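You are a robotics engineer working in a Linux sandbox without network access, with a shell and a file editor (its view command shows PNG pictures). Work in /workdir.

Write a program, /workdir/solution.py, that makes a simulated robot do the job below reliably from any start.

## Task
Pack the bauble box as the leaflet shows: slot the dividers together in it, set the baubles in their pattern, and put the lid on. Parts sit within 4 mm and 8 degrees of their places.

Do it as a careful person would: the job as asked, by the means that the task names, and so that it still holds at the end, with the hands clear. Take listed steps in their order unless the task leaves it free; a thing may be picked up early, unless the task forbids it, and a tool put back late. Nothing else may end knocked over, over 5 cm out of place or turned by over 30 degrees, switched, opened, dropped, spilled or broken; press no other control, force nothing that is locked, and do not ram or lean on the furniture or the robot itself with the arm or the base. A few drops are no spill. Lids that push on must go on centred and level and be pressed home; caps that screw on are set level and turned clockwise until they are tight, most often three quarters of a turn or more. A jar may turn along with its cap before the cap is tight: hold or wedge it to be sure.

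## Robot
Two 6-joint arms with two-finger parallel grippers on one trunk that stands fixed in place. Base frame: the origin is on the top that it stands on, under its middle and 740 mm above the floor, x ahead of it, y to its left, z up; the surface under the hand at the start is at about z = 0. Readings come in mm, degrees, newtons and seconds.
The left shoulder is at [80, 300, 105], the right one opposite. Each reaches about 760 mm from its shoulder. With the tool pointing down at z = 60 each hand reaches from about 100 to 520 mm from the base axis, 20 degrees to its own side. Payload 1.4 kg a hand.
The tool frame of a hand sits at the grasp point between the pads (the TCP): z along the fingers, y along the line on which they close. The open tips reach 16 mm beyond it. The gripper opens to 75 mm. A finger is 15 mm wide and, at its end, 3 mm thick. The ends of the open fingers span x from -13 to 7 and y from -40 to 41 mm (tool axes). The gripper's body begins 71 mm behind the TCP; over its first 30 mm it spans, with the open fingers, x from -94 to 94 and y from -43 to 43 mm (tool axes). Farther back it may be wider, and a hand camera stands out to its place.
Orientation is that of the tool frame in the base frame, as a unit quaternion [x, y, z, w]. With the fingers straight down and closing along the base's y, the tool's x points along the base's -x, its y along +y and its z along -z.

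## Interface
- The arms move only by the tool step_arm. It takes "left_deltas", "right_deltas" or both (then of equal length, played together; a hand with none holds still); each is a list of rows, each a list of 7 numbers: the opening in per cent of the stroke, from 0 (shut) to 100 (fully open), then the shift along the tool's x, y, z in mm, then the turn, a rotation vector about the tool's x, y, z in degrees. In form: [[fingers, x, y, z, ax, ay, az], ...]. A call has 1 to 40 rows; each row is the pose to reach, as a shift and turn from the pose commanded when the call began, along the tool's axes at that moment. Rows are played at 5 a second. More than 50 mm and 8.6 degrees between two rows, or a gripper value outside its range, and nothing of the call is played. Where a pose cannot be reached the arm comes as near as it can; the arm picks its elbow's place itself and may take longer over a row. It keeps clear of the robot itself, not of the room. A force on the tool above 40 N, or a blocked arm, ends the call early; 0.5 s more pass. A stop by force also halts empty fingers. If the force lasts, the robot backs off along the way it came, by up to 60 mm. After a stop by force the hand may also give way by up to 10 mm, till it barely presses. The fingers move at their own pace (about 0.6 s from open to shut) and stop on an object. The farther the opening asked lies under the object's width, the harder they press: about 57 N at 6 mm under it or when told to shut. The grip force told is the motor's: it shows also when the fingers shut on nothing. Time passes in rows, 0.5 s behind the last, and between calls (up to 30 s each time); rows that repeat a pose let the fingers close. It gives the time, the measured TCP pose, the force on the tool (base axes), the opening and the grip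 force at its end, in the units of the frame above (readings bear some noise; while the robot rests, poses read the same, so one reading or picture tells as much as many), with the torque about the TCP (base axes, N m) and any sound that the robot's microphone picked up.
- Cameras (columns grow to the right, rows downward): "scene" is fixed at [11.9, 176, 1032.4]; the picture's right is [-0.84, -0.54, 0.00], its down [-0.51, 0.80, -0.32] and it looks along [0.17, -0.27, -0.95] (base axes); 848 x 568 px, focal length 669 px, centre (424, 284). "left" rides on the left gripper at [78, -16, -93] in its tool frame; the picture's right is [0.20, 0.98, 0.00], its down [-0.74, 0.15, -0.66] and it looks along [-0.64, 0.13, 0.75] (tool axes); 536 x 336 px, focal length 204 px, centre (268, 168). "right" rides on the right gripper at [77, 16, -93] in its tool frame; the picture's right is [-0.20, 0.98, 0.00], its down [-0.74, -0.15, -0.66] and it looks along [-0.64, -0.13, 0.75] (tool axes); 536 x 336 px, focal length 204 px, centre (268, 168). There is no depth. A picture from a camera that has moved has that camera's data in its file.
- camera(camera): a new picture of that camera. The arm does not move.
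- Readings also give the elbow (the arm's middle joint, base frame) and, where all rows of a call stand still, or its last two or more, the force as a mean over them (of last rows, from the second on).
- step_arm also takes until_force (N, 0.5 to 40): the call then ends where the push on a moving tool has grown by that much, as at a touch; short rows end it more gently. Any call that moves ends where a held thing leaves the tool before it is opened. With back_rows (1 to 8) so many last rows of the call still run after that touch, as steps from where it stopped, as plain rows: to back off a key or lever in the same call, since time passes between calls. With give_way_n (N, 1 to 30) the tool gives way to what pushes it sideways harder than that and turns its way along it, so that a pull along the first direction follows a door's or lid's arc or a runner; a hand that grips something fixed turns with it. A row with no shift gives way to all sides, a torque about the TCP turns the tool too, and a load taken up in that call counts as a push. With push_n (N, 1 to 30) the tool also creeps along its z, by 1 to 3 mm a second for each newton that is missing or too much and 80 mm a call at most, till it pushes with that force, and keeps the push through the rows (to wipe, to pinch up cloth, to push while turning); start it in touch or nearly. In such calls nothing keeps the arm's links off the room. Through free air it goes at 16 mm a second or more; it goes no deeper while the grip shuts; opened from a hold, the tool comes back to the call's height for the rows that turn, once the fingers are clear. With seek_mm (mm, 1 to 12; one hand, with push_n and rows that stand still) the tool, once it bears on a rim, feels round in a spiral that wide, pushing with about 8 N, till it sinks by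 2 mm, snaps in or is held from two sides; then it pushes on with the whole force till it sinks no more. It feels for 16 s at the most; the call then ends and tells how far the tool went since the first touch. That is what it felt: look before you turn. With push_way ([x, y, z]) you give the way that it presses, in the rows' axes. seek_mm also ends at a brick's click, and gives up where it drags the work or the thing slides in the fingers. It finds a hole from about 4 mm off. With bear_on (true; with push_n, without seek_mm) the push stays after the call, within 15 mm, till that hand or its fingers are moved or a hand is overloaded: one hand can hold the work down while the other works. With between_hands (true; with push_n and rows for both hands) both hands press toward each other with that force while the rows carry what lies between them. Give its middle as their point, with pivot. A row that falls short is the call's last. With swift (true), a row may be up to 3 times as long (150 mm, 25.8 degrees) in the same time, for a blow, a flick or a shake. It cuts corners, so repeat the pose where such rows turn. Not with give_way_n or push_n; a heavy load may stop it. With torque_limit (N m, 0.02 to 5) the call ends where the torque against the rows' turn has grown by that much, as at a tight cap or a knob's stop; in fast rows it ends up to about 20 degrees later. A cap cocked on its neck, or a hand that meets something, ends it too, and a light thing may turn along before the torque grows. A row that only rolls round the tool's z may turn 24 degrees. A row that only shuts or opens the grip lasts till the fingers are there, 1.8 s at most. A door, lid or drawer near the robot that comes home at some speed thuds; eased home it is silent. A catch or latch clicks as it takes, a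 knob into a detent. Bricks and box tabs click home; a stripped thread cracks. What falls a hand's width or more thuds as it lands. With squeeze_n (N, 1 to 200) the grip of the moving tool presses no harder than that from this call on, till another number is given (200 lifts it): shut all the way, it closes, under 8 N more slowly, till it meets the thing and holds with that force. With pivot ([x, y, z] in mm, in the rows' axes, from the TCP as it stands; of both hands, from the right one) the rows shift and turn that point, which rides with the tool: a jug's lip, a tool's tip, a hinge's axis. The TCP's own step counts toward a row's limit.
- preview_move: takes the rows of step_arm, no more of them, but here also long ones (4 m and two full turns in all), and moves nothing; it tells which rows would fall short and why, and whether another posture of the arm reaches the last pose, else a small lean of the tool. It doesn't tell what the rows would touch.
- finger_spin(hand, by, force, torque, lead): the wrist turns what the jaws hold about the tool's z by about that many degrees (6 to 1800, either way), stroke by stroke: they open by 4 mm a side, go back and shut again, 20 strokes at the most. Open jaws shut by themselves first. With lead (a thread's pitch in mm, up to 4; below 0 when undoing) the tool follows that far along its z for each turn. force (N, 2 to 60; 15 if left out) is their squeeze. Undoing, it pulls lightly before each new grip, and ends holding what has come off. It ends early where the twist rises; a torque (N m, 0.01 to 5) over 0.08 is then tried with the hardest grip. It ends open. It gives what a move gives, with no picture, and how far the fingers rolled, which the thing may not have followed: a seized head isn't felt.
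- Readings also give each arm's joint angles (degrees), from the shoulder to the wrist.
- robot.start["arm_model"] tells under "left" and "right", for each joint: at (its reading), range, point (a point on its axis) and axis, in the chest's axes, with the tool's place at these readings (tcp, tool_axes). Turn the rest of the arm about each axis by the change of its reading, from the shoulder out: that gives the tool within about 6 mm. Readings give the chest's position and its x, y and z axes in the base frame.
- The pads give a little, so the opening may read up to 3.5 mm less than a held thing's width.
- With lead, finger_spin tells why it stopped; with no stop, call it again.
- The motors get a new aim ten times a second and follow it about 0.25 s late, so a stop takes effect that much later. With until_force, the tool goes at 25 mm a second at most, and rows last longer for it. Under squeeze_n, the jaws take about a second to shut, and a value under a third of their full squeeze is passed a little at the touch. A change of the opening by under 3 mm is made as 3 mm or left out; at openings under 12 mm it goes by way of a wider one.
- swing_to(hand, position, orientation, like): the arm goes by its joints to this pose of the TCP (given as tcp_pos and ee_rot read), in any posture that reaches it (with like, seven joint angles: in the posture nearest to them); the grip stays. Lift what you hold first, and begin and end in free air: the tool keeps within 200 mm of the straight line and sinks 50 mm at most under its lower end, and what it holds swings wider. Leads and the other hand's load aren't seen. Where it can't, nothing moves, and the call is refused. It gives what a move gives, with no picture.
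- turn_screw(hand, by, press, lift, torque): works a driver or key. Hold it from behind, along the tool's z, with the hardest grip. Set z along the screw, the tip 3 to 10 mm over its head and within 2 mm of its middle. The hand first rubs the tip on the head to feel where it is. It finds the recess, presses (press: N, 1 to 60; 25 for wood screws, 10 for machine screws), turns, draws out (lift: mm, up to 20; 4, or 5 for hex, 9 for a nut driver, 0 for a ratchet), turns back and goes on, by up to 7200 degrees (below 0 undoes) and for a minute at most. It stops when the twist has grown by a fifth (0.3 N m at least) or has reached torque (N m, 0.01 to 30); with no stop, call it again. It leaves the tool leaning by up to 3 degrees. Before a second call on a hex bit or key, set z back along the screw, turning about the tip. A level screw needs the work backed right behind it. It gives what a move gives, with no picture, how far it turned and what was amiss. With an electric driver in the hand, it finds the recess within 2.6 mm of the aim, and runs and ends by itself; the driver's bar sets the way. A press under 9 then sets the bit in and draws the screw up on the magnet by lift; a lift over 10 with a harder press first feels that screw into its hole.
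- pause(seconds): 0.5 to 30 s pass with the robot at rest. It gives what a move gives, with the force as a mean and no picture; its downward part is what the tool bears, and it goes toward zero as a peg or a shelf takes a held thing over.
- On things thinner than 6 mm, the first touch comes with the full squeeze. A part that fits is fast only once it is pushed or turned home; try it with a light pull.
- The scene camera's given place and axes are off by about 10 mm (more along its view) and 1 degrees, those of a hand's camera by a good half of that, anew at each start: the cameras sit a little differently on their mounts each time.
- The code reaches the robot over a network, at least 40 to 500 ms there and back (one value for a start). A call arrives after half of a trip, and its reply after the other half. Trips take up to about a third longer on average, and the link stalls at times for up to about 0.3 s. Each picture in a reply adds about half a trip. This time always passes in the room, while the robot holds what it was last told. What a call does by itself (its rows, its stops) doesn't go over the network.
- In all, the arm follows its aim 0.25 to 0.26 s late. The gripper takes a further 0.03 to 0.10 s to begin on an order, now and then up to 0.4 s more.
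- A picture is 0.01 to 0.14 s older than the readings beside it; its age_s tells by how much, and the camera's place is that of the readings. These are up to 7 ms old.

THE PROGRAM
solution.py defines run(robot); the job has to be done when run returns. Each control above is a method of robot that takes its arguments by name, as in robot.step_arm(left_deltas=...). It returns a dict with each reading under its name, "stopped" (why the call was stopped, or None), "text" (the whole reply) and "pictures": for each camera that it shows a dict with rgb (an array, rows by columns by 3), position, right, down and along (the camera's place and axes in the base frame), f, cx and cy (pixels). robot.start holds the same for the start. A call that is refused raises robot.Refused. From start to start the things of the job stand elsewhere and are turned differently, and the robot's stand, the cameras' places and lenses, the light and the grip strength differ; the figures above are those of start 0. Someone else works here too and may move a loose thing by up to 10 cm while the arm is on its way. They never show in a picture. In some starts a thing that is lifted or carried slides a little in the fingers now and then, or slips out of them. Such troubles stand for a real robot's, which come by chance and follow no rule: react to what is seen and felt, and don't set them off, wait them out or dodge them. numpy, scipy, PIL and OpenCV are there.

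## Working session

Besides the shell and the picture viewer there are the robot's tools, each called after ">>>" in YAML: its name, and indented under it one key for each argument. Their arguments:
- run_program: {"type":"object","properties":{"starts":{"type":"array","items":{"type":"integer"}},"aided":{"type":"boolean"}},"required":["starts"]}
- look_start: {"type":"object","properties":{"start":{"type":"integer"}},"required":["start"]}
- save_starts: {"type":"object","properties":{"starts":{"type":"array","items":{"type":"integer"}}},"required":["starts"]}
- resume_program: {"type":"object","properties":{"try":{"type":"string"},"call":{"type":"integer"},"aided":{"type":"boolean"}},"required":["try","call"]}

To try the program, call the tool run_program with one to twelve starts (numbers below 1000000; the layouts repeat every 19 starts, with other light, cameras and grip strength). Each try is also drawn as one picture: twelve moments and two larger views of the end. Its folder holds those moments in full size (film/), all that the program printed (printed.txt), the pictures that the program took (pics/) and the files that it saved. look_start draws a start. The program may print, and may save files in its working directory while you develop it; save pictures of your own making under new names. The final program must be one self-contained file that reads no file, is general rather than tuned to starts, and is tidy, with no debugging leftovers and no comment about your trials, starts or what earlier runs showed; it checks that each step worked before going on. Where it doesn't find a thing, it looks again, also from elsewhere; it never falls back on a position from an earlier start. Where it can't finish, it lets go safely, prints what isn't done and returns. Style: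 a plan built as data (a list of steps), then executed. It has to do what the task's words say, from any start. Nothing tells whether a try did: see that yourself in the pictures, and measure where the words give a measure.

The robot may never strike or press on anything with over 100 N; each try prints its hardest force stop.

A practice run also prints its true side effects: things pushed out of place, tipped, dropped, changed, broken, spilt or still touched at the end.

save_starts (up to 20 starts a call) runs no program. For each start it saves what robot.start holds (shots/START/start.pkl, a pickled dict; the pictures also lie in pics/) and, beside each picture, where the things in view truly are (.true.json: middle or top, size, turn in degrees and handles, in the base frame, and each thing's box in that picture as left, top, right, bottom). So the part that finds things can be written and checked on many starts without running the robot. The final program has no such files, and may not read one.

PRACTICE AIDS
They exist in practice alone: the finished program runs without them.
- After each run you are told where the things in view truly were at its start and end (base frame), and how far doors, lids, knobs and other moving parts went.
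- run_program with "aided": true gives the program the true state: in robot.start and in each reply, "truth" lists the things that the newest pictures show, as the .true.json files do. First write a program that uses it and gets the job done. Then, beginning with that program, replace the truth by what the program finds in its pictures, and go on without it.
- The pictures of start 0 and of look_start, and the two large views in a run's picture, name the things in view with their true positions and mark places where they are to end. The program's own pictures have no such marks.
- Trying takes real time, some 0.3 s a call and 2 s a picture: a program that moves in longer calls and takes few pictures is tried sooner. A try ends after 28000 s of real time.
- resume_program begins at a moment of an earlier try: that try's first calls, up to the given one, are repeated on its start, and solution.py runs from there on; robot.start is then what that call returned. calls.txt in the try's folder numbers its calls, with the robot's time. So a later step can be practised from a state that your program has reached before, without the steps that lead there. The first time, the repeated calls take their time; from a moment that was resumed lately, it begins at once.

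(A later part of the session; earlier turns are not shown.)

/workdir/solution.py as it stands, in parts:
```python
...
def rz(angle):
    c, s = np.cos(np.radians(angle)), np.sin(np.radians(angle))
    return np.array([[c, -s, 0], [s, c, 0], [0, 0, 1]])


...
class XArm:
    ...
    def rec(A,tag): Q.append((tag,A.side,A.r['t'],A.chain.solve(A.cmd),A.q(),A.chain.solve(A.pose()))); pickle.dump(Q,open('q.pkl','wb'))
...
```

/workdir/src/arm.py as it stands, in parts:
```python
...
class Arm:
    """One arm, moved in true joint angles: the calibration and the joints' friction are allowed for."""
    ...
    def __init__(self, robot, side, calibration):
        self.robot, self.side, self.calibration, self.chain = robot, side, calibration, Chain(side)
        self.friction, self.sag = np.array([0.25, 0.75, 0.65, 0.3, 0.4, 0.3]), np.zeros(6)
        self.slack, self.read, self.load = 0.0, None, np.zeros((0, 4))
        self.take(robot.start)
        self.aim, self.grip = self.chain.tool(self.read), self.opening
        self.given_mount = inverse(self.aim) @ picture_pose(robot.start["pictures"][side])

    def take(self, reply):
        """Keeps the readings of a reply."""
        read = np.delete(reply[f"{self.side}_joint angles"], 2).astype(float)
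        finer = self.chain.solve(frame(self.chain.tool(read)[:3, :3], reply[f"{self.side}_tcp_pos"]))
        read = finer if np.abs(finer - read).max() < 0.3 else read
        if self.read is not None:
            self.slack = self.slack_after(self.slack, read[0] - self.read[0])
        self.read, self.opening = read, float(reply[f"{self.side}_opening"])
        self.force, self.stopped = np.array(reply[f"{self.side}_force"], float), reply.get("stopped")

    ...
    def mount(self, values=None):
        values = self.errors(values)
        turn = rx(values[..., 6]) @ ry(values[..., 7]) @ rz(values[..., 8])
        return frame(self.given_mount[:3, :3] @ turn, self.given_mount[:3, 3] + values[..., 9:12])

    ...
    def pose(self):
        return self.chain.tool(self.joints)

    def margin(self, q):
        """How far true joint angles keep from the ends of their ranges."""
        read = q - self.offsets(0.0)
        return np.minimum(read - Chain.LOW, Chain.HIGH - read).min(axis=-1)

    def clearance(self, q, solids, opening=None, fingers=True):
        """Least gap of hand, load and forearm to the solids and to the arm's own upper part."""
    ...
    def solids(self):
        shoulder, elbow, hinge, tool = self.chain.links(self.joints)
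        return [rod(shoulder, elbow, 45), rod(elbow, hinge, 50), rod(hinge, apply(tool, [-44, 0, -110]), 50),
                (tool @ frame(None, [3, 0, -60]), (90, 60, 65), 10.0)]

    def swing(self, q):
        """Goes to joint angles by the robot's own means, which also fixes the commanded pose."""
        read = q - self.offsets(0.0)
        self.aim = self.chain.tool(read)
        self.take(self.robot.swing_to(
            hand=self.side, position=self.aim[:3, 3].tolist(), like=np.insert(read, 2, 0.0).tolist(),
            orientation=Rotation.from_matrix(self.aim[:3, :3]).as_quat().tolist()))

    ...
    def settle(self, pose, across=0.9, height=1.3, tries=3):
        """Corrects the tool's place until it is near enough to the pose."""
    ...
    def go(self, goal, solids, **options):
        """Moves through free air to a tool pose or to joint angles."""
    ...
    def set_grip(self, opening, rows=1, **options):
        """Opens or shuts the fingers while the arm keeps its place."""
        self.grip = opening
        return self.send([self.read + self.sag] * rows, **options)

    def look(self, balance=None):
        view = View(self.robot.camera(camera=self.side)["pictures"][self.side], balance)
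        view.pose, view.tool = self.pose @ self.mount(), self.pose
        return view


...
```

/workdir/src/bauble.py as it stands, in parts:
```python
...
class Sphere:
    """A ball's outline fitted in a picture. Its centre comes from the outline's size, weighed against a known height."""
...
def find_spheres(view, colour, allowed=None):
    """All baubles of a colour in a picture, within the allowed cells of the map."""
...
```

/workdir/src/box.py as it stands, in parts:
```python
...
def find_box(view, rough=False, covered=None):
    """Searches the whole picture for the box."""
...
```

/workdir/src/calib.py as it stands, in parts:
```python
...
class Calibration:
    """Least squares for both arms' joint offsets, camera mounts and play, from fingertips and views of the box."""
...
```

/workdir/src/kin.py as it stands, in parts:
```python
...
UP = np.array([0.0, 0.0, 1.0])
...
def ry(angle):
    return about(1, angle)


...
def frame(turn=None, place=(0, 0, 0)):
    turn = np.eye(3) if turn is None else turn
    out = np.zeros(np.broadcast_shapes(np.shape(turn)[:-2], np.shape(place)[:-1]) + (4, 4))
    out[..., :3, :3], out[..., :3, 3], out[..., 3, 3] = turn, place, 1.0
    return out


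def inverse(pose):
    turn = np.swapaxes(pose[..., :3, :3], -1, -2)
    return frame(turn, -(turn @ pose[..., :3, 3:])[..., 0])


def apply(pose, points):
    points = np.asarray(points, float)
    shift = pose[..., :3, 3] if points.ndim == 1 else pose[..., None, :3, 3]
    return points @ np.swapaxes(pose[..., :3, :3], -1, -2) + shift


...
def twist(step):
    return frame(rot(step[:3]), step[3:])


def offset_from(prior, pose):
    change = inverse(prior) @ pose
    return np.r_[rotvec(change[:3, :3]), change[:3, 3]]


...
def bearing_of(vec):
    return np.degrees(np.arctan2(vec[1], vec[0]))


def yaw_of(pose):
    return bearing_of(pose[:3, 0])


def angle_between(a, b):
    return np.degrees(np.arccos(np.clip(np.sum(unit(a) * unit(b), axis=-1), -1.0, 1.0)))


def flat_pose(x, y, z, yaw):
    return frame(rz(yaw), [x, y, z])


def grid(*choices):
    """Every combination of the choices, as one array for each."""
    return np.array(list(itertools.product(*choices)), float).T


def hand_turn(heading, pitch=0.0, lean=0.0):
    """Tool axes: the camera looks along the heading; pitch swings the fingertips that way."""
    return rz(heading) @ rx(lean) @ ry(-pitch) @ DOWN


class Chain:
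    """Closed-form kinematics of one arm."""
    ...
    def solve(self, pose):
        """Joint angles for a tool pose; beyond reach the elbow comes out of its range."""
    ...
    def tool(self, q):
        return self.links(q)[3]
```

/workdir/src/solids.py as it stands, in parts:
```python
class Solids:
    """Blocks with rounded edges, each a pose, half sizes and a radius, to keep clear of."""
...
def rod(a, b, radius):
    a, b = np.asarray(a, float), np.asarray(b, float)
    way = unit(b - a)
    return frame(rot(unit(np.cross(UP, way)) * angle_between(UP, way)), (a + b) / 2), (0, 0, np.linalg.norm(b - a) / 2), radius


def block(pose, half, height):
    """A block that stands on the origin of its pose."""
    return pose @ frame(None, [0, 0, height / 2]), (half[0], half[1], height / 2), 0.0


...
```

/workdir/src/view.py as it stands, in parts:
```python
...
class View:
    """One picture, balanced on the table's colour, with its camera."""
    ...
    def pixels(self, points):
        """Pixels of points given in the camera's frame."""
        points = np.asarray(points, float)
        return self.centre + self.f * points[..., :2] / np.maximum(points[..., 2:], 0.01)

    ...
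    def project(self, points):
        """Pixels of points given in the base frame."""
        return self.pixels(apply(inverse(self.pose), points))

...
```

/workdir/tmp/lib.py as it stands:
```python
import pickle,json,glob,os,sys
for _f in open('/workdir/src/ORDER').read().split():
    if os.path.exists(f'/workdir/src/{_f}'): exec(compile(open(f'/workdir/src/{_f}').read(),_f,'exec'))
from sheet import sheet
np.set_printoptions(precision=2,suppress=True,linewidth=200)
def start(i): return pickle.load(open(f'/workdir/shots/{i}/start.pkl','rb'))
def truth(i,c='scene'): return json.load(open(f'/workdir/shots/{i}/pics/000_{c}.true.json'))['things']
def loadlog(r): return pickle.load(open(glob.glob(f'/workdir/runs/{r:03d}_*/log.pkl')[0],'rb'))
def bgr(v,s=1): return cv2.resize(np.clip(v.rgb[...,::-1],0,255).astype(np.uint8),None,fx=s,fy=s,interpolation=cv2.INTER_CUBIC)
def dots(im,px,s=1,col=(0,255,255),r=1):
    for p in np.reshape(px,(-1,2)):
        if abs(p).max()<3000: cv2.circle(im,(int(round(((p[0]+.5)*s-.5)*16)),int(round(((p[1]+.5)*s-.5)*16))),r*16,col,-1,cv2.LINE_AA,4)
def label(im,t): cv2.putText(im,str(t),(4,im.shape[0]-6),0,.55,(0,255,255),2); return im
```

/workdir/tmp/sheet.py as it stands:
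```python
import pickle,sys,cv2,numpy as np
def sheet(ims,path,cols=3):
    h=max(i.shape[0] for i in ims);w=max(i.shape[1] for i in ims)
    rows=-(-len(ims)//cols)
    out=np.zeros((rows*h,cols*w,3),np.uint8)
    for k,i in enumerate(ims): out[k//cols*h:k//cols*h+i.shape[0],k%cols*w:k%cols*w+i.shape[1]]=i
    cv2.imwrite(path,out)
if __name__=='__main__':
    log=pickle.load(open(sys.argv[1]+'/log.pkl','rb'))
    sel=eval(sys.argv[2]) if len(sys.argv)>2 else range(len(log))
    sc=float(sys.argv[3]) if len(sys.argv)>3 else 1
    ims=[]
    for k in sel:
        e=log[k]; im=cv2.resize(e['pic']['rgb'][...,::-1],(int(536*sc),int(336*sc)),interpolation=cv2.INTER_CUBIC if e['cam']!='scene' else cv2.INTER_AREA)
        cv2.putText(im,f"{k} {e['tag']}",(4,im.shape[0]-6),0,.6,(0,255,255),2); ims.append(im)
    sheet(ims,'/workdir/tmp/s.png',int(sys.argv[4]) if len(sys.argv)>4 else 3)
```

View /workdir/tmp/s.png

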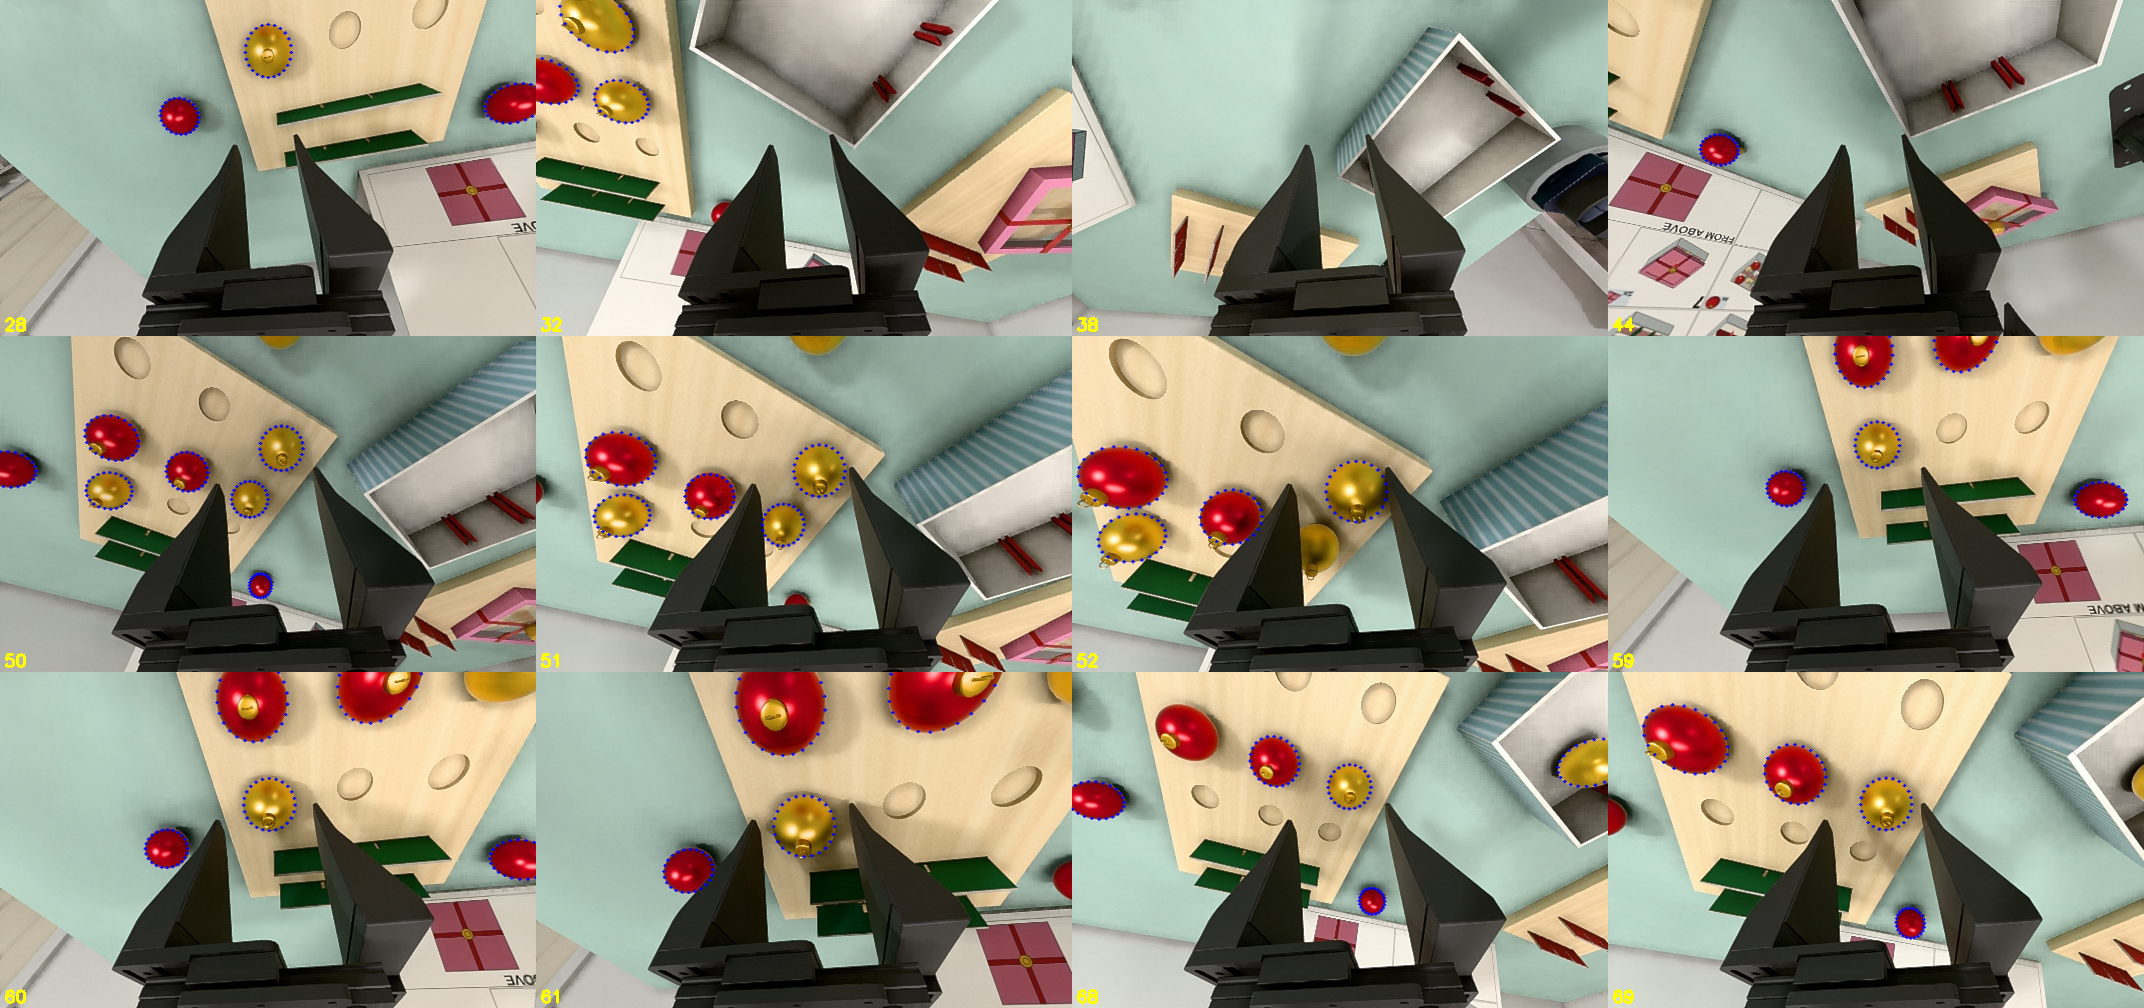

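```bash
cd /workdir; cat > src/plan.py <<'E'


def viewpoints(arm, target, solids, distances, rays=(20,), pitches=range(-20, 41, 10), leans=(0,), room=22.0):
    """Joint angles from which the camera has the target in view, and how steeply each looks down on it."""
    bearing = bearing_of(target - arm.chain.base)
    turn, pitch, lean, distance, ray = grid(range(-120, 121, 20), pitches, leans, distances, rays)
    axes = hand_turn(bearing + turn, pitch, lean)
    sight = np.c_[-np.sin(np.radians(ray)), 0 * ray, np.cos(np.radians(ray))]
    reach = arm.mount()[:3, 3] + distance[:, None] * sight
    q = arm.chain.solve(frame(axes, target - (axes @ reach[..., None])[..., 0]))
    slant = angle_between((axes @ sight[..., None])[..., 0], -UP)
    keep = (arm.margin(q) > 3.0) & (slant < 62.0)
    q, slant = q[keep], slant[keep]
    keep = arm.clearance(q, solids) > room if len(q) else []
    return q[keep], slant[keep]


def travel(start, q):
    """About how many seconds the way between joint angles takes."""
    return np.maximum((np.abs(q - start) / Arm.JOINT_PACE).max(axis=-1), np.abs(q - start)[..., [0, 5]].sum(axis=-1) / 10) / 5
E
cat > src/dev.py <<'E'


import pickle, time
np.set_printoptions(precision=1, suppress=True, linewidth=200)
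class Spy:
    """development only: logs every call"""
    def __init__(s, robot):
        s._r, s.start, s.Refused = robot, robot.start, robot.Refused
        s.truth, s.t, s.last = robot.start.get('truth'), robot.start['t'], robot.start
        s.f = open('log.pkl', 'wb'); s.calls = open('moves.pkl', 'wb'); s.n = 0; s.tag = ''; s.arms = {}; s.wall = {}; s.pics = 0
    def __getattr__(s, name):
        def call(**kw):
            t = time.time(); r = getattr(s._r, name)(**kw); s.n += 1
            s.wall[name] = s.wall.get(name, 0) + time.time() - t
            s.t = r.get('t', s.t)
            if name == 'camera':
                s.truth = r.get('truth'); c = kw['camera']; a = s.arms.get(c)
                pickle.dump(dict(tag=s.tag, cam=c, call=s.n, pic=r['pictures'][c], truth=s.truth, reading={k: v for k, v in s.last.items() if k not in ('pictures', 'truth', 'text')},
                    read=a and a.read, slack=a and a.slack, tool=a and a.pose, camera=a and a.pose @ a.mount(), given=a and a.given_mount, opening=a and a.opening), s.f); s.f.flush(); s.pics += 1
            elif name != 'preview_move':
                s.last = r
                pickle.dump((s.n, name, s.tag, kw, {k: v for k, v in r.items() if k not in ('pictures', 'truth')}), s.calls); s.calls.flush()
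                extra = [l for l in r['text'].split('\n') if l and not l.startswith(('left_', 'right_', 'chest', 't:'))]
                if extra or r.get('stopped'): print('   !', s.n, r.get('stopped'), *extra)
            return r
        return call
    def things(s, name): return [t for t in s.truth or [] if name in t['name']]
E
cat > tmp/e1.py <<'E'

def run(robot):
    robot = Spy(robot); cal = Calibration(); rng = np.random.default_rng(1)
    arms = robot.arms = {s: Arm(robot, s, cal) for s in ('left', 'right')}
    T = robot.truth; far = max(t['centre'][0] for t in T if 'divider' in t['name'])
    fixed = [block(frame(None, [300, 0, -100]), (900, 900), 170), rod([0, 0, 0], [-20, 0, 700], 45),
             block(frame(ry(18), [far + 50, 100, 0]), (10, 450), 290)] + [rod([60, y, 0], [60, y, 110], 55) for y in (-300, 300)]
    other = lambda a: arms['left' if a.side == 'right' else 'right']
    S = lambda a: Solids(fixed + other(a).solids())
    park = np.array([-40, -15, 100, 70, 90, 0.])
    park[0] = 40
    for a in arms.values():
        q = park * [-1 if a.side == 'left' else -1, 1, 1, 1, 1, 1]
        a.park = q; a.swing(np.r_[0, q[1:]])
        print(a.side, a.pose[:3, 3], a.chain.tool(q)[:3, 3])
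    arms['right'].go(arms['right'].park, S(arms['right']))
    box = np.array([t for t in T if t['name'] == 'bauble box'][0]['centre']); box[2] = 54
    baubles = [np.array(t['centre']) for t in T if t['name'].endswith('bauble')]
    lid = np.array([t for t in T if 'lid' in t['name']][0]['centre'])
    for a in arms.values():
        targets = [box] * 8 + ([lid, lid, [far - 20, lid[1] - 50, 46]] + sorted(baubles, key=lambda b: -b[1])[:4] if a.side == 'left' else baubles)
        done = []
        for k, target in enumerate(targets):
            q, slant = viewpoints(a, np.array(target, float), S(a), (190, 260, 340, 450) if k < 8 else (170, 220), (18,), leans=(-20, 0, 20))
            if not len(q): print('no view', target); continue
            score = np.min([np.linalg.norm((q - d) * [1, 1, 1, .7, 1, .4], axis=1) for d in done], axis=0) - .5 * slant if done and k < 8 else -slant - 8 * travel(a.joints, q) + rng.normal(0, 6, len(q))
            goal = q[np.argmax(score)]; done.append(goal); robot.tag = f'v{k}'; t = robot.t
            try: a.go(goal, S(a))
            except Failure as e: print(e); continue
            G = a.chain.tool(goal); errs = [a.pose[:3, 3] - G[:3, 3]]
            v = a.look()
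            if k % 2:
                for _ in range(2):
                    a.settle(G, 0, 0, 1); errs.append(a.pose[:3, 3] - G[:3, 3])
            if k == 3:
                for o in (0, 15, 30, 50, 75):
                    a.set_grip(o); robot.tag = f'o{o}'; a.look()
            print(a.side[0], k, goal.round(0), 'dt %.1f' % (robot.t - t), *errs)
        print(a.friction.round(2).tolist(), a.sag.round(2).tolist())
        a.go(a.park, S(a))
    print(robot.t, robot.wall, time.process_time())
E
cat > build.sh <<'E'
#!/bin/bash
# usage: build.sh [extra files...]
cd /workdir/src; cat $(cat ORDER) > /workdir/solution.py; cd /workdir
for f in "$@"; do cat $f >> solution.py; done
python3 -m py_compile solution.py && wc -l solution.py
E
chmod +x build.sh; echo "kin.py view.py fit.py box.py tips.py calib.py bauble.py solids.py arm.py plan.py" > src/ORDER
python3 - <<'E'
s=open('/workdir/tmp/lib.py').read()
s=s.replace("def loadlog(r): return pickle.load(open(glob.glob(f'/workdir/runs/{r:03d}_*/log.pkl')[0],'rb'))","""def loadlog(r,name='log'):
    f=open(glob.glob(f'/workdir/runs/{r:03d}_*/{name}.pkl')[0],'rb'); out=[]
    try:
        while True: out.append(pickle.load(f))
    except (EOFError,pickle.UnpicklingError): pass
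    return out[0] if isinstance(out[0],list) else out
def vw(e):
    v=View(e['pic']); v.pose=e['camera']; v.tool=e['tool']; return v""")
open('/workdir/tmp/lib.py','w').write(s)
s=open('/workdir/tmp/sheet.py').read()
s=s.replace("    log=pickle.load(open(sys.argv[1]+'/log.pkl','rb'))","    from lib import loadlog\n    log=loadlog(int(sys.argv[1]))")
open('/workdir/tmp/sheet.py','w').write(s)
E
cat > tmp/mock.py <<'E'
"""kinematic stand-in: no pictures, exact joints"""
from lib import *
class Mock:
    class Refused(Exception): pass
    def __init__(s,i):
        s.start=start(i); s.start['truth']=truth(i); s.t=0; s.ch={k:Chain(k) for k in('left','right')}
        s.T={k:s.ch[k].tool(np.delete(s.start[k+'_joint angles'],2)) for k in s.ch}; s.o={k:75. for k in s.ch}
    def reply(s):
        r=dict(t=s.t,stopped=None,text='')
        for k in s.ch: r.update({k+'_joint angles':np.insert(s.ch[k].solve(s.T[k]),2,0),k+'_tcp_pos':s.T[k][:3,3],k+'_opening':s.o[k],k+'_force':[0,0,0]})
        return r
    def swing_to(s,hand,position,orientation,like):
        s.T[hand]=frame(Rotation.from_quat(orientation).as_matrix(),position); s.t+=1.5; return s.reply()
    def step_arm(s,**kw):
        for k in s.ch:
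            rows=kw.get(k+'_deltas')
            if rows:
                assert len(rows)<=40
                P=[s.T[k]]+[s.T[k]@twist(np.r_[r[4:],r[1:4]]) for r in rows]
                for a,b in zip(P,P[1:]):
                    o=offset_from(a,b); assert np.linalg.norm(o[:3])<8.6 and np.linalg.norm(o[3:])<50,o
                s.T[k]=P[-1]; s.o[k]=rows[-1][0]*.75; s.t+=.2*len(rows)+.7
        return s.reply()
    def camera(s,camera): s.t+=.3; return dict(pictures=s.start['pictures'],truth=s.start['truth'],text='')
E
./build.sh src/dev.py tmp/e1.py; mkdir -p tmp/m; cd tmp/m; PYTHONPATH=.. python3 -c "
from mock import *
exec(open('/workdir/solution.py').read())
run(Mock(12))"
```

```text
1018 solution.pyTraceback (most recent call last):
  File "<string>", line 2, in <module>
    from mock import *
  File "/workdir/tmp/mock.py", line 2, in <module>
    from lib import *
  File "/workdir/tmp/lib.py", line 3, in <module>
    if os.path.exists(f'/workdir/src/{_f}'): exec(compile(open(f'/workdir/src/{_f}').read(),_f,'exec'))
                                             ~~~~^^^^^^^^^^^^^^^^^^^^^^^^^^^^^^^^^^^^^^^^^^^^^^^^^^^^^^
  File "kin.py", line 3, in <module>
    if os.path.exists(f'/workdir/src/{_f}'): exec(compile(open(f'/workdir/src/{_f}').read(),_f,'exec'))
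    ^^^^^^
ModuleNotFoundError: No module named 'cv2'
```

```bash
cd /workdir/tmp/m; PYTHONPATH=..:$PYTHONPATH python3 -c "
from mock import *
exec(open('/workdir/solution.py').read())
run(Mock(12))"
```

```text
left [312.2 299.3 204.7] [253.2 462.1 204.7]
right [ 312.2 -299.3  204.7] [ 253.2 -462.1  204.7]
l 0 [20.  8. 96. 81. 81. 59.] dt 2.5 [ 0.9 -2.8 -0.2]
l 1 [ 72. -26. 132.  54. 111. -88.] dt 9.2 [-0.2  1.4  0.2] [ 0.  -1.3 -0.2] [0.6 1.9 0.1]
l 2 [ 58.  14.  89.  82.  99. -62.] dt 2.1 [ 0.9 -0.7 -1.2]
l 3 [  -1.  -26.  119.   76.   47. -105.] dt 10.8 [-1.1  0.  -0.2] [ 1.1  0.9 -0.1] [-1.1 -0.5 -0.1]
l 4 [ 85. -32. 125.  80. 133. 109.] dt 6.6 [ 0.3  1.2 -3. ]
l 5 [  8. -33. 138.  56.  69.  88.] dt 5.7 [-0.4  0.1 -2.5] [1.4 0.7 3.4] [-0.7 -0.5 -1.9]
l 6 [ 41. -27. 126.  64. 103. 100.] dt 1.9 [ 1.1 -0.6  1.1]
l 7 [ 35. -29. 113.  70.  80. -66.] dt 7.5 [-0.2  0.3  3.5] [ 0.6  0.7 -2. ] [-0.6 -0.4  2.6]
l 8 [ -3.  -5. 112.  75. 110. -86.] dt 2.3 [0.7 0.9 0.5]
l 9 [ -3.  -5. 112.  75. 110. -86.] dt 3.5 [-1.1  0.1  0.3] [ 1.1 -0.1  0.6] [-0.8 -0.7  0.3]
l 10 [  6.  19.  82.  76. 110. -99.] dt 1.7 [ 0.9 -1.  -0.1]
l 11 [ 80.  26.  70.  84.  90. -54.] dt 5.9 [-0.9 -0.6 -0.1] [-0.3  0.5  1.4] [ 0.4 -0.2 -0.1]
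l 12 [  77.   25.   76.   75.  110. -100.] dt 2.3 [0.9 0.9 1.8]
l 13 [  69.   34.   63.   79.  110. -102.] dt 3.7 [ 0.6  0.1 -0.3] [0.7 0.9 1.3] [-0.7 -0.7 -0.2]
l 14 [58. 32. 69. 83. 70. 79.] dt 6.8 [-0.1  0.8  1.4]
[0.1, 0.15, 0.12, 0.1, 0.1, 0.1] [0.02, -0.08, 0.02, -0.04, 0.02, 0.01]
r 0 [41. 13. 67. 85. 66. 78.] dt 3.5 [-0.4  3.  -0.7]
r 1 [  81.   36.   61.   78.  110. -103.] dt 9.8 [-0.   3.7 -1.4] [-0.9 -3.4  1.9] [ 1.4  2.3 -1.3]
r 2 [ 64. -24. 113.  46.  92. -27.] dt 3.7 [-1.  -1.9 -0.3]
r 3 [ 78.  17.  91.  57. 132.  97.] dt 12.2 [ 0.   1.2 -1.1] [-1.3 -1.5  1.2] [ 1.3  0.4 -0.8]
r 4 [  40.   26.   67.   79.   47. -108.] dt 6.4 [ 1.1  0.3 -0.9]
r 5 [ 49.   7. 108.  41.  76. 105.] dt 9.4 [-1.3 -1.3  1. ] [-0.8  1.  -0.6] [ 0.2 -1.6  0.9]
r 6 [  79.   13.   98.   45.  105. -104.] dt 7.8 [-0.1  0.8 -0.6]
r 7 [ 64.  36.  53.  76. 103.  39.] dt 7.3 [ 0.5  0.1 -0.9] [ 0.7 -1.7  1.9] [-0.9  0.8 -0.7]
r 8 [ 48.  -7. 113.  84.  91.  -4.] dt 2.5 [-1.5 -1.7  0.1]
r 9 [ 40.  -9. 118.  71.  70.  89.] dt 6.1 [-0.5 -0.5  0.2] [ 0.8 -0.2 -0.2] [-1.  -0.1  0.2]
r 10 [ 20. -22. 127.  80.  71.  74.] dt 1.5 [-1.  -1.  -0.5]
r 11 [-17.  29.  74.  81.  70.  78.] dt 5.1 [ 0.4 -0.4 -0.4] [-0.6 -0.6  0.5] [ 0.4  0.6 -0.3]
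r 12 [21. 14. 92. 80. 71. 73.] dt 2.3 [-0.8  0.1  0.1]
r 13 [  8.  -7. 114.  73.  70.  90.] dt 4.1 [ 0.1 -0.1  0.2] [ 0.3 -0.5 -0.2] [-0.3  0.5  0.2]
r 14 [18.  9. 97. 71. 70. 99.] dt 1.5 [ 0.6  0.6 -0.4]
r 15 [ -8. -13. 119.  76.  70.  85.] dt 4.1 [-0.8 -0.   0.1] [ 0.9 -0.7 -0.1] [-0.8  0.6  0. ]
r 16 [  9. -22. 131.  49.  73.  97.] dt 1.7 [-0.1  0.2 -0.2]
[0.1, 0.1, 0.1, 0.1, 0.1, 0.1] [0.01, 0.01, -0.01, 0.0, 0.01, -0.02]
174.80000000000013 {'swing_to': 0.0013582706451416016, 'step_arm': 0.12455368041992188, 'camera': 0.005553483963012695} 2.845881928
```

>>> run_program:
  starts: [12,5]
  aided: true

```text
start 12: the program ran to its end; ended at 167 s after 124 calls; force stops 0; side effects: none; picture: runs/009_start12/film.png
truly, at the start (base frame, mm): bauble box middle [272.0, 119.0, 27.0], turned -51.0 degrees; red divider middle [411.0, 365.0, 26.0], turned -90.0 degrees; red divider middle [459.0, 365.0, 26.0], turned -90.0 degrees; green divider middle [412.0, -120.0, 26.0], turned -90.0 degrees; green divider middle [460.0, -120.0, 26.0], turned -90.0 degrees; silver bauble middle [136.0, -201.0, 17.0], turned 107.0 degrees; gold bauble middle [152.0, -32.0, 21.0], turned 128.0 degrees; gold bauble middle [145.0, -114.0, 21.0], turned 112.0 degrees; gold bauble middle [470.0, -273.0, 18.0], turned 125.0 degrees; gold bauble middle [292.0, -56.0, 33.0], turned -90.0 degrees; red bauble middle [292.0, -120.0, 33.0], turned -90.0 degrees; red bauble middle [354.0, -56.0, 33.0], turned -90.0 degrees; red bauble middle [292.0, -184.0, 33.0], turned -90.0 degrees; red bauble middle [354.0, -120.0, 33.0], turned -90.0 degrees; window lid middle [274.0, 456.0, 37.0], turned 8.0 degrees; parts board middle [339.0, 365.0, 8.0], turned -90.0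 degrees
truly, at the end (base frame, mm): bauble box middle [272.0, 119.0, 27.0], turned -51.0 degrees; red divider middle [411.0, 365.0, 26.0], turned -90.0 degrees; red divider middle [459.0, 365.0, 26.0], turned -90.0 degrees; green divider middle [412.0, -120.0, 26.0], turned -90.0 degrees; green divider middle [460.0, -120.0, 26.0], turned -90.0 degrees; silver bauble middle [136.0, -201.0, 17.0], turned 107.0 degrees; gold bauble middle [152.0, -32.0, 21.0], turned 128.0 degrees; gold bauble middle [145.0, -114.0, 21.0], turned 112.0 degrees; gold bauble middle [470.0, -273.0, 18.0], turned 125.0 degrees; gold bauble middle [292.0, -56.0, 33.0], turned -90.0 degrees; red bauble middle [354.0, -56.0, 33.0], turned -90.0 degrees; red bauble middle [292.0, -184.0, 33.0], turned -90.0 degrees; red bauble middle [354.0, -120.0, 33.0], turned -90.0 degrees; window lid middle [274.0, 456.0, 37.0], turned 8.0 degrees; parts board middle [339.0, 365.0, 8.0], turned -90.0 degrees; parts board middle [340.0, -120.0, 8.0], turned -90.0 degrees
6 None right joints allow a turn about the tool's z of: [80.0, -160.0]
   ! 97 None right joints allow a turn about the tool's z of: [80.0, -160.0]
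r 7 [ 64.  36.  53.  76. 103.  39.] dt 7.3 [ 0.4  0.4 -0.2] [ 0.8 -0.5  0.9] [-0.4 -0.2 -1.4]
   ! 98 None right joints allow a turn about the tool's z of: [90.0, -80.0]
r 8 [ 48.  -7. 113.  84.  91.  -4.] dt 2.4 [ 0.2  0.1 -0.3]
   ! 100 None right joints allow a turn about the tool's z of: [20.0, -220.0]
   ! 102 None right joints allow a turn about the tool's z of: [20.0, -220.0]
   ! 103 None right joints allow a turn about the tool's z of: [20.0, -220.0]
r 9 [ 40.  -9. 118.  71.  70.  89.] dt 5.6 [-0.7 -0.6  0.3] [ 0.3 -0.1 -0.9] [1.2 0.9 0.7]
   ! 104 None right joints allow a turn about the tool's z of: [40.0, -220.0]
r 10 [ 20. -22. 127.  80.  71.  74.] dt 1.4 [ 0.2 -0.2  0. ]
   ! 106 None right joints allow a turn about the tool's z of: [30.0, -80.0]
   ! 108 None right joints allow a turn about the tool's z of: [30.0, -200.0]
   ! 109 None right joints allow a turn about the tool's z of: [30.0, -200.0]
r 11 [-17.  29.  74.  81.  70.  78.] dt 4.5 [ 0.8 -1.  -0.3] [-0.2 -0.2 -0.4] [ 0.1 -0.5 -0.6]
   ! 110 None right joints allow a turn about the tool's z of: [40.0, -200.0]
r 12 [21. 14. 92. 80. 71. 73.] dt 2.2 [-0.3  0.5 -1.5]
   ! 112 None right joints allow a turn about the tool's z of: [20.0, -220.0]
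   ! 114 None right joints allow a turn about the tool's z of: [20.0, -220.0]
   ! 115 None right joints allow a turn about the tool's z of: [20.0, -220.0]
r 13 [  8.  -7. 114.  73.  70.  90.] dt 3.7 [ 0.5 -1.4 -0.1] [-0.3 -1.5  0.5] [-1.4 -0.3 -1.1]
   ! 116 None right joints allow a turn about the tool's z of: [10.0, -230.0]
r 14 [18.  9. 97. 71. 70. 99.] dt 1.4 [ 0.7  0.8 -1.1]
   ! 118 None right joints allow a turn about the tool's z of: [30.0, -220.0]
   ! 120 None right joints allow a turn about the tool's z of: [30.0, -220.0]
   ! 121 None right joints allow a turn about the tool's z of: [30.0, -220.0]
r 15 [ -8. -13. 119.  76.  70.  85.] dt 3.5 [-0.4 -1.6 -0.5] [-0.4 -0.9  0. ] [-0.5  0.5 -1.1]
   ! 122 None right joints allow a turn about the tool's z of: [10.0, -230.0]
r 16 [  9. -22. 131.  49.  73.  97.] dt 1.6 [-0.  -0.   0.7]
[0.22, 0.62, 0.6, 0.39, 0.44, 0.32] [-0.01, 0.01, -0.06, -0.02, 0.03, -0.02]
   ! 124 None right joints allow a turn about the tool's z of: [120.0, -120.0]
166.5 {'swing_to': 2.326525926589966, 'step_arm': 133.81085109710693, 'camera': 46.73409366607666} 3.685583823

start 5: the program ran to its end; ended at 178 s after 125 calls; force stops 0; side effects: none; picture: runs/009_start5/film.png
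truly, at the start (base frame, mm): bauble box middle [352.0, 47.0, 27.0], turned 83.0 degrees; red divider middle [416.0, 294.0, 26.0], turned -91.0 degrees; red divider middle [464.0, 293.0, 26.0], turned -91.0 degrees; green divider middle [412.0, -220.0, 26.0], turned -90.0 degrees; green divider middle [460.0, -220.0, 26.0], turned -90.0 degrees; silver bauble middle [135.0, -336.0, 17.0], turned -61.0 degrees; gold bauble middle [164.0, -188.0, 21.0], turned 59.0 degrees; gold bauble middle [230.0, -220.0, 33.0], turned -90.0 degrees; gold bauble middle [354.0, -284.0, 33.0], turned -90.0 degrees; gold bauble middle [292.0, -156.0, 33.0], turned -90.0 degrees; red bauble middle [292.0, -220.0, 33.0], turned -90.0 degrees; red bauble middle [354.0, -156.0, 33.0], turned -90.0 degrees; red bauble middle [292.0, -284.0, 33.0], turned -90.0 degrees; red bauble middle [354.0, -220.0, 33.0], turned -90.0 degrees; window lid middle [267.0, 263.0, 37.0], turned 86.0 degrees; parts board middle [344.0, 296.0, 8.0], turned -91.0 degrees
truly, at the end (base frame, mm): bauble box middle [352.0, 47.0, 27.0], turned 83.0 degrees; red divider middle [416.0, 294.0, 26.0], turned -91.0 degrees; red divider middle [464.0, 293.0, 26.0], turned -91.0 degrees; green divider middle [412.0, -220.0, 26.0], turned -90.0 degrees; green divider middle [460.0, -220.0, 26.0], turned -90.0 degrees; silver bauble middle [135.0, -336.0, 17.0], turned -61.0 degrees; gold bauble middle [164.0, -188.0, 21.0], turned 59.0 degrees; gold bauble middle [230.0, -220.0, 33.0], turned -90.0 degrees; gold bauble middle [354.0, -284.0, 33.0], turned -90.0 degrees; gold bauble middle [292.0, -156.0, 33.0], turned -90.0 degrees; red bauble middle [292.0, -220.0, 33.0], turned -90.0 degrees; red bauble middle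 [354.0, -156.0, 33.0], turned -90.0 degrees; red bauble middle [292.0, -284.0, 33.0], turned -90.0 degrees; red bauble middle [354.0, -220.0, 33.0], turned -90.0 degrees; window lid middle [267.0, 263.0, 37.0], turned 86.0 degrees; parts board middle [344.0, 296.0, 8.0], turned -91.0 degrees
0, -10.0]
   ! 98 None right joints allow a turn about the tool's z of: [230.0, -10.0]
   ! 99 None right joints allow a turn about the tool's z of: [230.0, -10.0]
r 7 [  66.    9.  102.   45.  105. -103.] dt 8.9 [ 0.  -0.7 -0.8] [ 0.2 -0.4 -0.7] [ 0.3  0.5 -0.1]
no view [ 135. -336.   17.]
   ! 100 None right joints allow a turn about the tool's z of: [210.0, -40.0]
   ! 102 None right joints allow a turn about the tool's z of: [210.0, -40.0]
   ! 103 None right joints allow a turn about the tool's z of: [210.0, -40.0]
r 9 [102. -21. 127.  83. 108. -63.] dt 5.1 [2.2 0.8 0.6] [-0.1  0.5  0.3] [0.1 0.7 0.2]
   ! 104 None right joints allow a turn about the tool's z of: [210.0, -40.0]
r 10 [ 72. -17. 122.  81. 109. -73.] dt 2.2 [-0.3  0.6 -0.8]
   ! 106 None right joints allow a turn about the tool's z of: [200.0, -40.0]
   ! 108 None right joints allow a turn about the tool's z of: [200.0, -40.0]
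   ! 109 None right joints allow a turn about the tool's z of: [200.0, -40.0]
r 11 [ 30.  12.  93.  80. 109. -72.] dt 4.7 [-1.1 -1.1  0.3] [ 0.1 -0.2  0.2] [-0.3 -0.4  0.2]
   ! 110 None right joints allow a turn about the tool's z of: [220.0, -20.0]
r 12 [ 64.  -4. 111.  74. 110. -87.] dt 2.3 [-0.6  0.8 -0.6]
   ! 112 None right joints allow a turn about the tool's z of: [220.0, -30.0]
   ! 114 None right joints allow a turn about the tool's z of: [220.0, -30.0]
   ! 115 None right joints allow a turn about the tool's z of: [220.0, -30.0]
r 13 [ 55.  -8. 115.  76. 110. -84.] dt 4.1 [0.1 1.2 0.4] [ 0.6 -0.   0.3] [ 0.6 -0.3 -0.5]
   ! 116 None right joints allow a turn about the tool's z of: [220.0, -20.0]
r 14 [ 53.   6. 101.  72. 110. -93.] dt 1.6 [-1.3 -0.5 -0.7]
   ! 118 None right joints allow a turn about the tool's z of: [220.0, -30.0]
   ! 120 None right joints allow a turn about the tool's z of: [220.0, -30.0]
   ! 121 None right joints allow a turn about the tool's z of: [220.0, -30.0]
r 15 [ 42. -11. 117.  77. 110. -81.] dt 4.3 [0.2 0.9 1. ] [-0.4 -0.4 -1.1] [-0.3  0.   0. ]
   ! 122 None right joints allow a turn about the tool's z of: [220.0, -20.0]
r 16 [ 44.   2. 105.  73. 110. -91.] dt 1.3 [-0.7  0.1 -1.1]
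[0.22, 0.49, 0.52, 0.28, 0.39, 0.27] [-0.08, -0.12, 0.03, -0.08, -0.08, -0.09]
   ! 124 None right joints allow a turn about the tool's z of: [130.0, -110.0]
   ! 125 None right joints allow a turn about the tool's z of: [120.0, -130.0]
178.3 {'swing_to': 2.621262311935425, 'step_arm': 137.47560691833496, 'camera': 46.659034729003906} 3.682473577
```

```bash
cd /workdir; sed -i "s/('left_', 'right_', 'chest', 't:'))\]/('left_', 'right_', 'chest', 't:')) and 'joints allow' not in l]/" src/dev.py
mv runs/009_start5 runs/909_start5
cat > tmp/t15.py <<'E'
from lib import *
for run in (9,909):
    L=loadlog(run); D=[]; ims=[]
    for k,e in enumerate(L):
        if e['tag'][0]!='v': continue
        v=vw(e); T=e['truth']; rec=dict(k=k,side=e['cam'],read=e['read'],slack=e['slack'],given=e['given'],box=None,balls=[]); im=bgr(v)
        b=[t for t in T if t['name']=='bauble box'][0]; W=flat_pose(*b['centre'][:2],0,b['yaw'])
        F=find_box(v,True)
        if F is not None and np.linalg.norm(F.place[:2,3]-W[:2,3])<60:
            q=round((yaw_of(F.place)-b['yaw'])/90)*90
            rec['box']=(F.pose,F.covariance,W@frame(rz(q))); dots(im,v.pixels(apply(F.pose,F.rows[F.good,:3])))
        old=Sphere.sound; Sphere.sound=lambda s:s.sight>.9 and s.support>.75 and s.filled>.5 and -40<s.free[2]<80
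        for col in ('red','gold','silver'):
            for s in find_spheres(v,col):
                C=[x for x in T if x['name']==col+' bauble']; p=v.pose[:3,3]+s.ray*(27-v.pose[2,3])/s.ray[2]
                tr=min(C,key=lambda x:np.linalg.norm(np.array(x['centre'])-p))
                dots(im,v.project(s.free),1,(255,0,0),2)
                if np.linalg.norm(np.array(tr['centre'])-p)<32 and tr['tilt']==0:
                    rec['balls'].append((apply(inverse(v.pose),s.free),np.array(tr['centre'])-[0,0,3],col,s.doubt))
        Sphere.sound=old
        D.append(rec); ims.append(label(im,f"{k} {e['cam']} {len(rec['balls'])}"))
    pickle.dump(D,open(f'tmp/cal{run}.pkl','wb'))
    sheet([cv2.resize(i,None,fx=.65,fy=.65,interpolation=cv2.INTER_AREA) for i in ims],f'tmp/s{run}.png',6)
E
python3 tmp/t15.py
```

```text
(no output)
```

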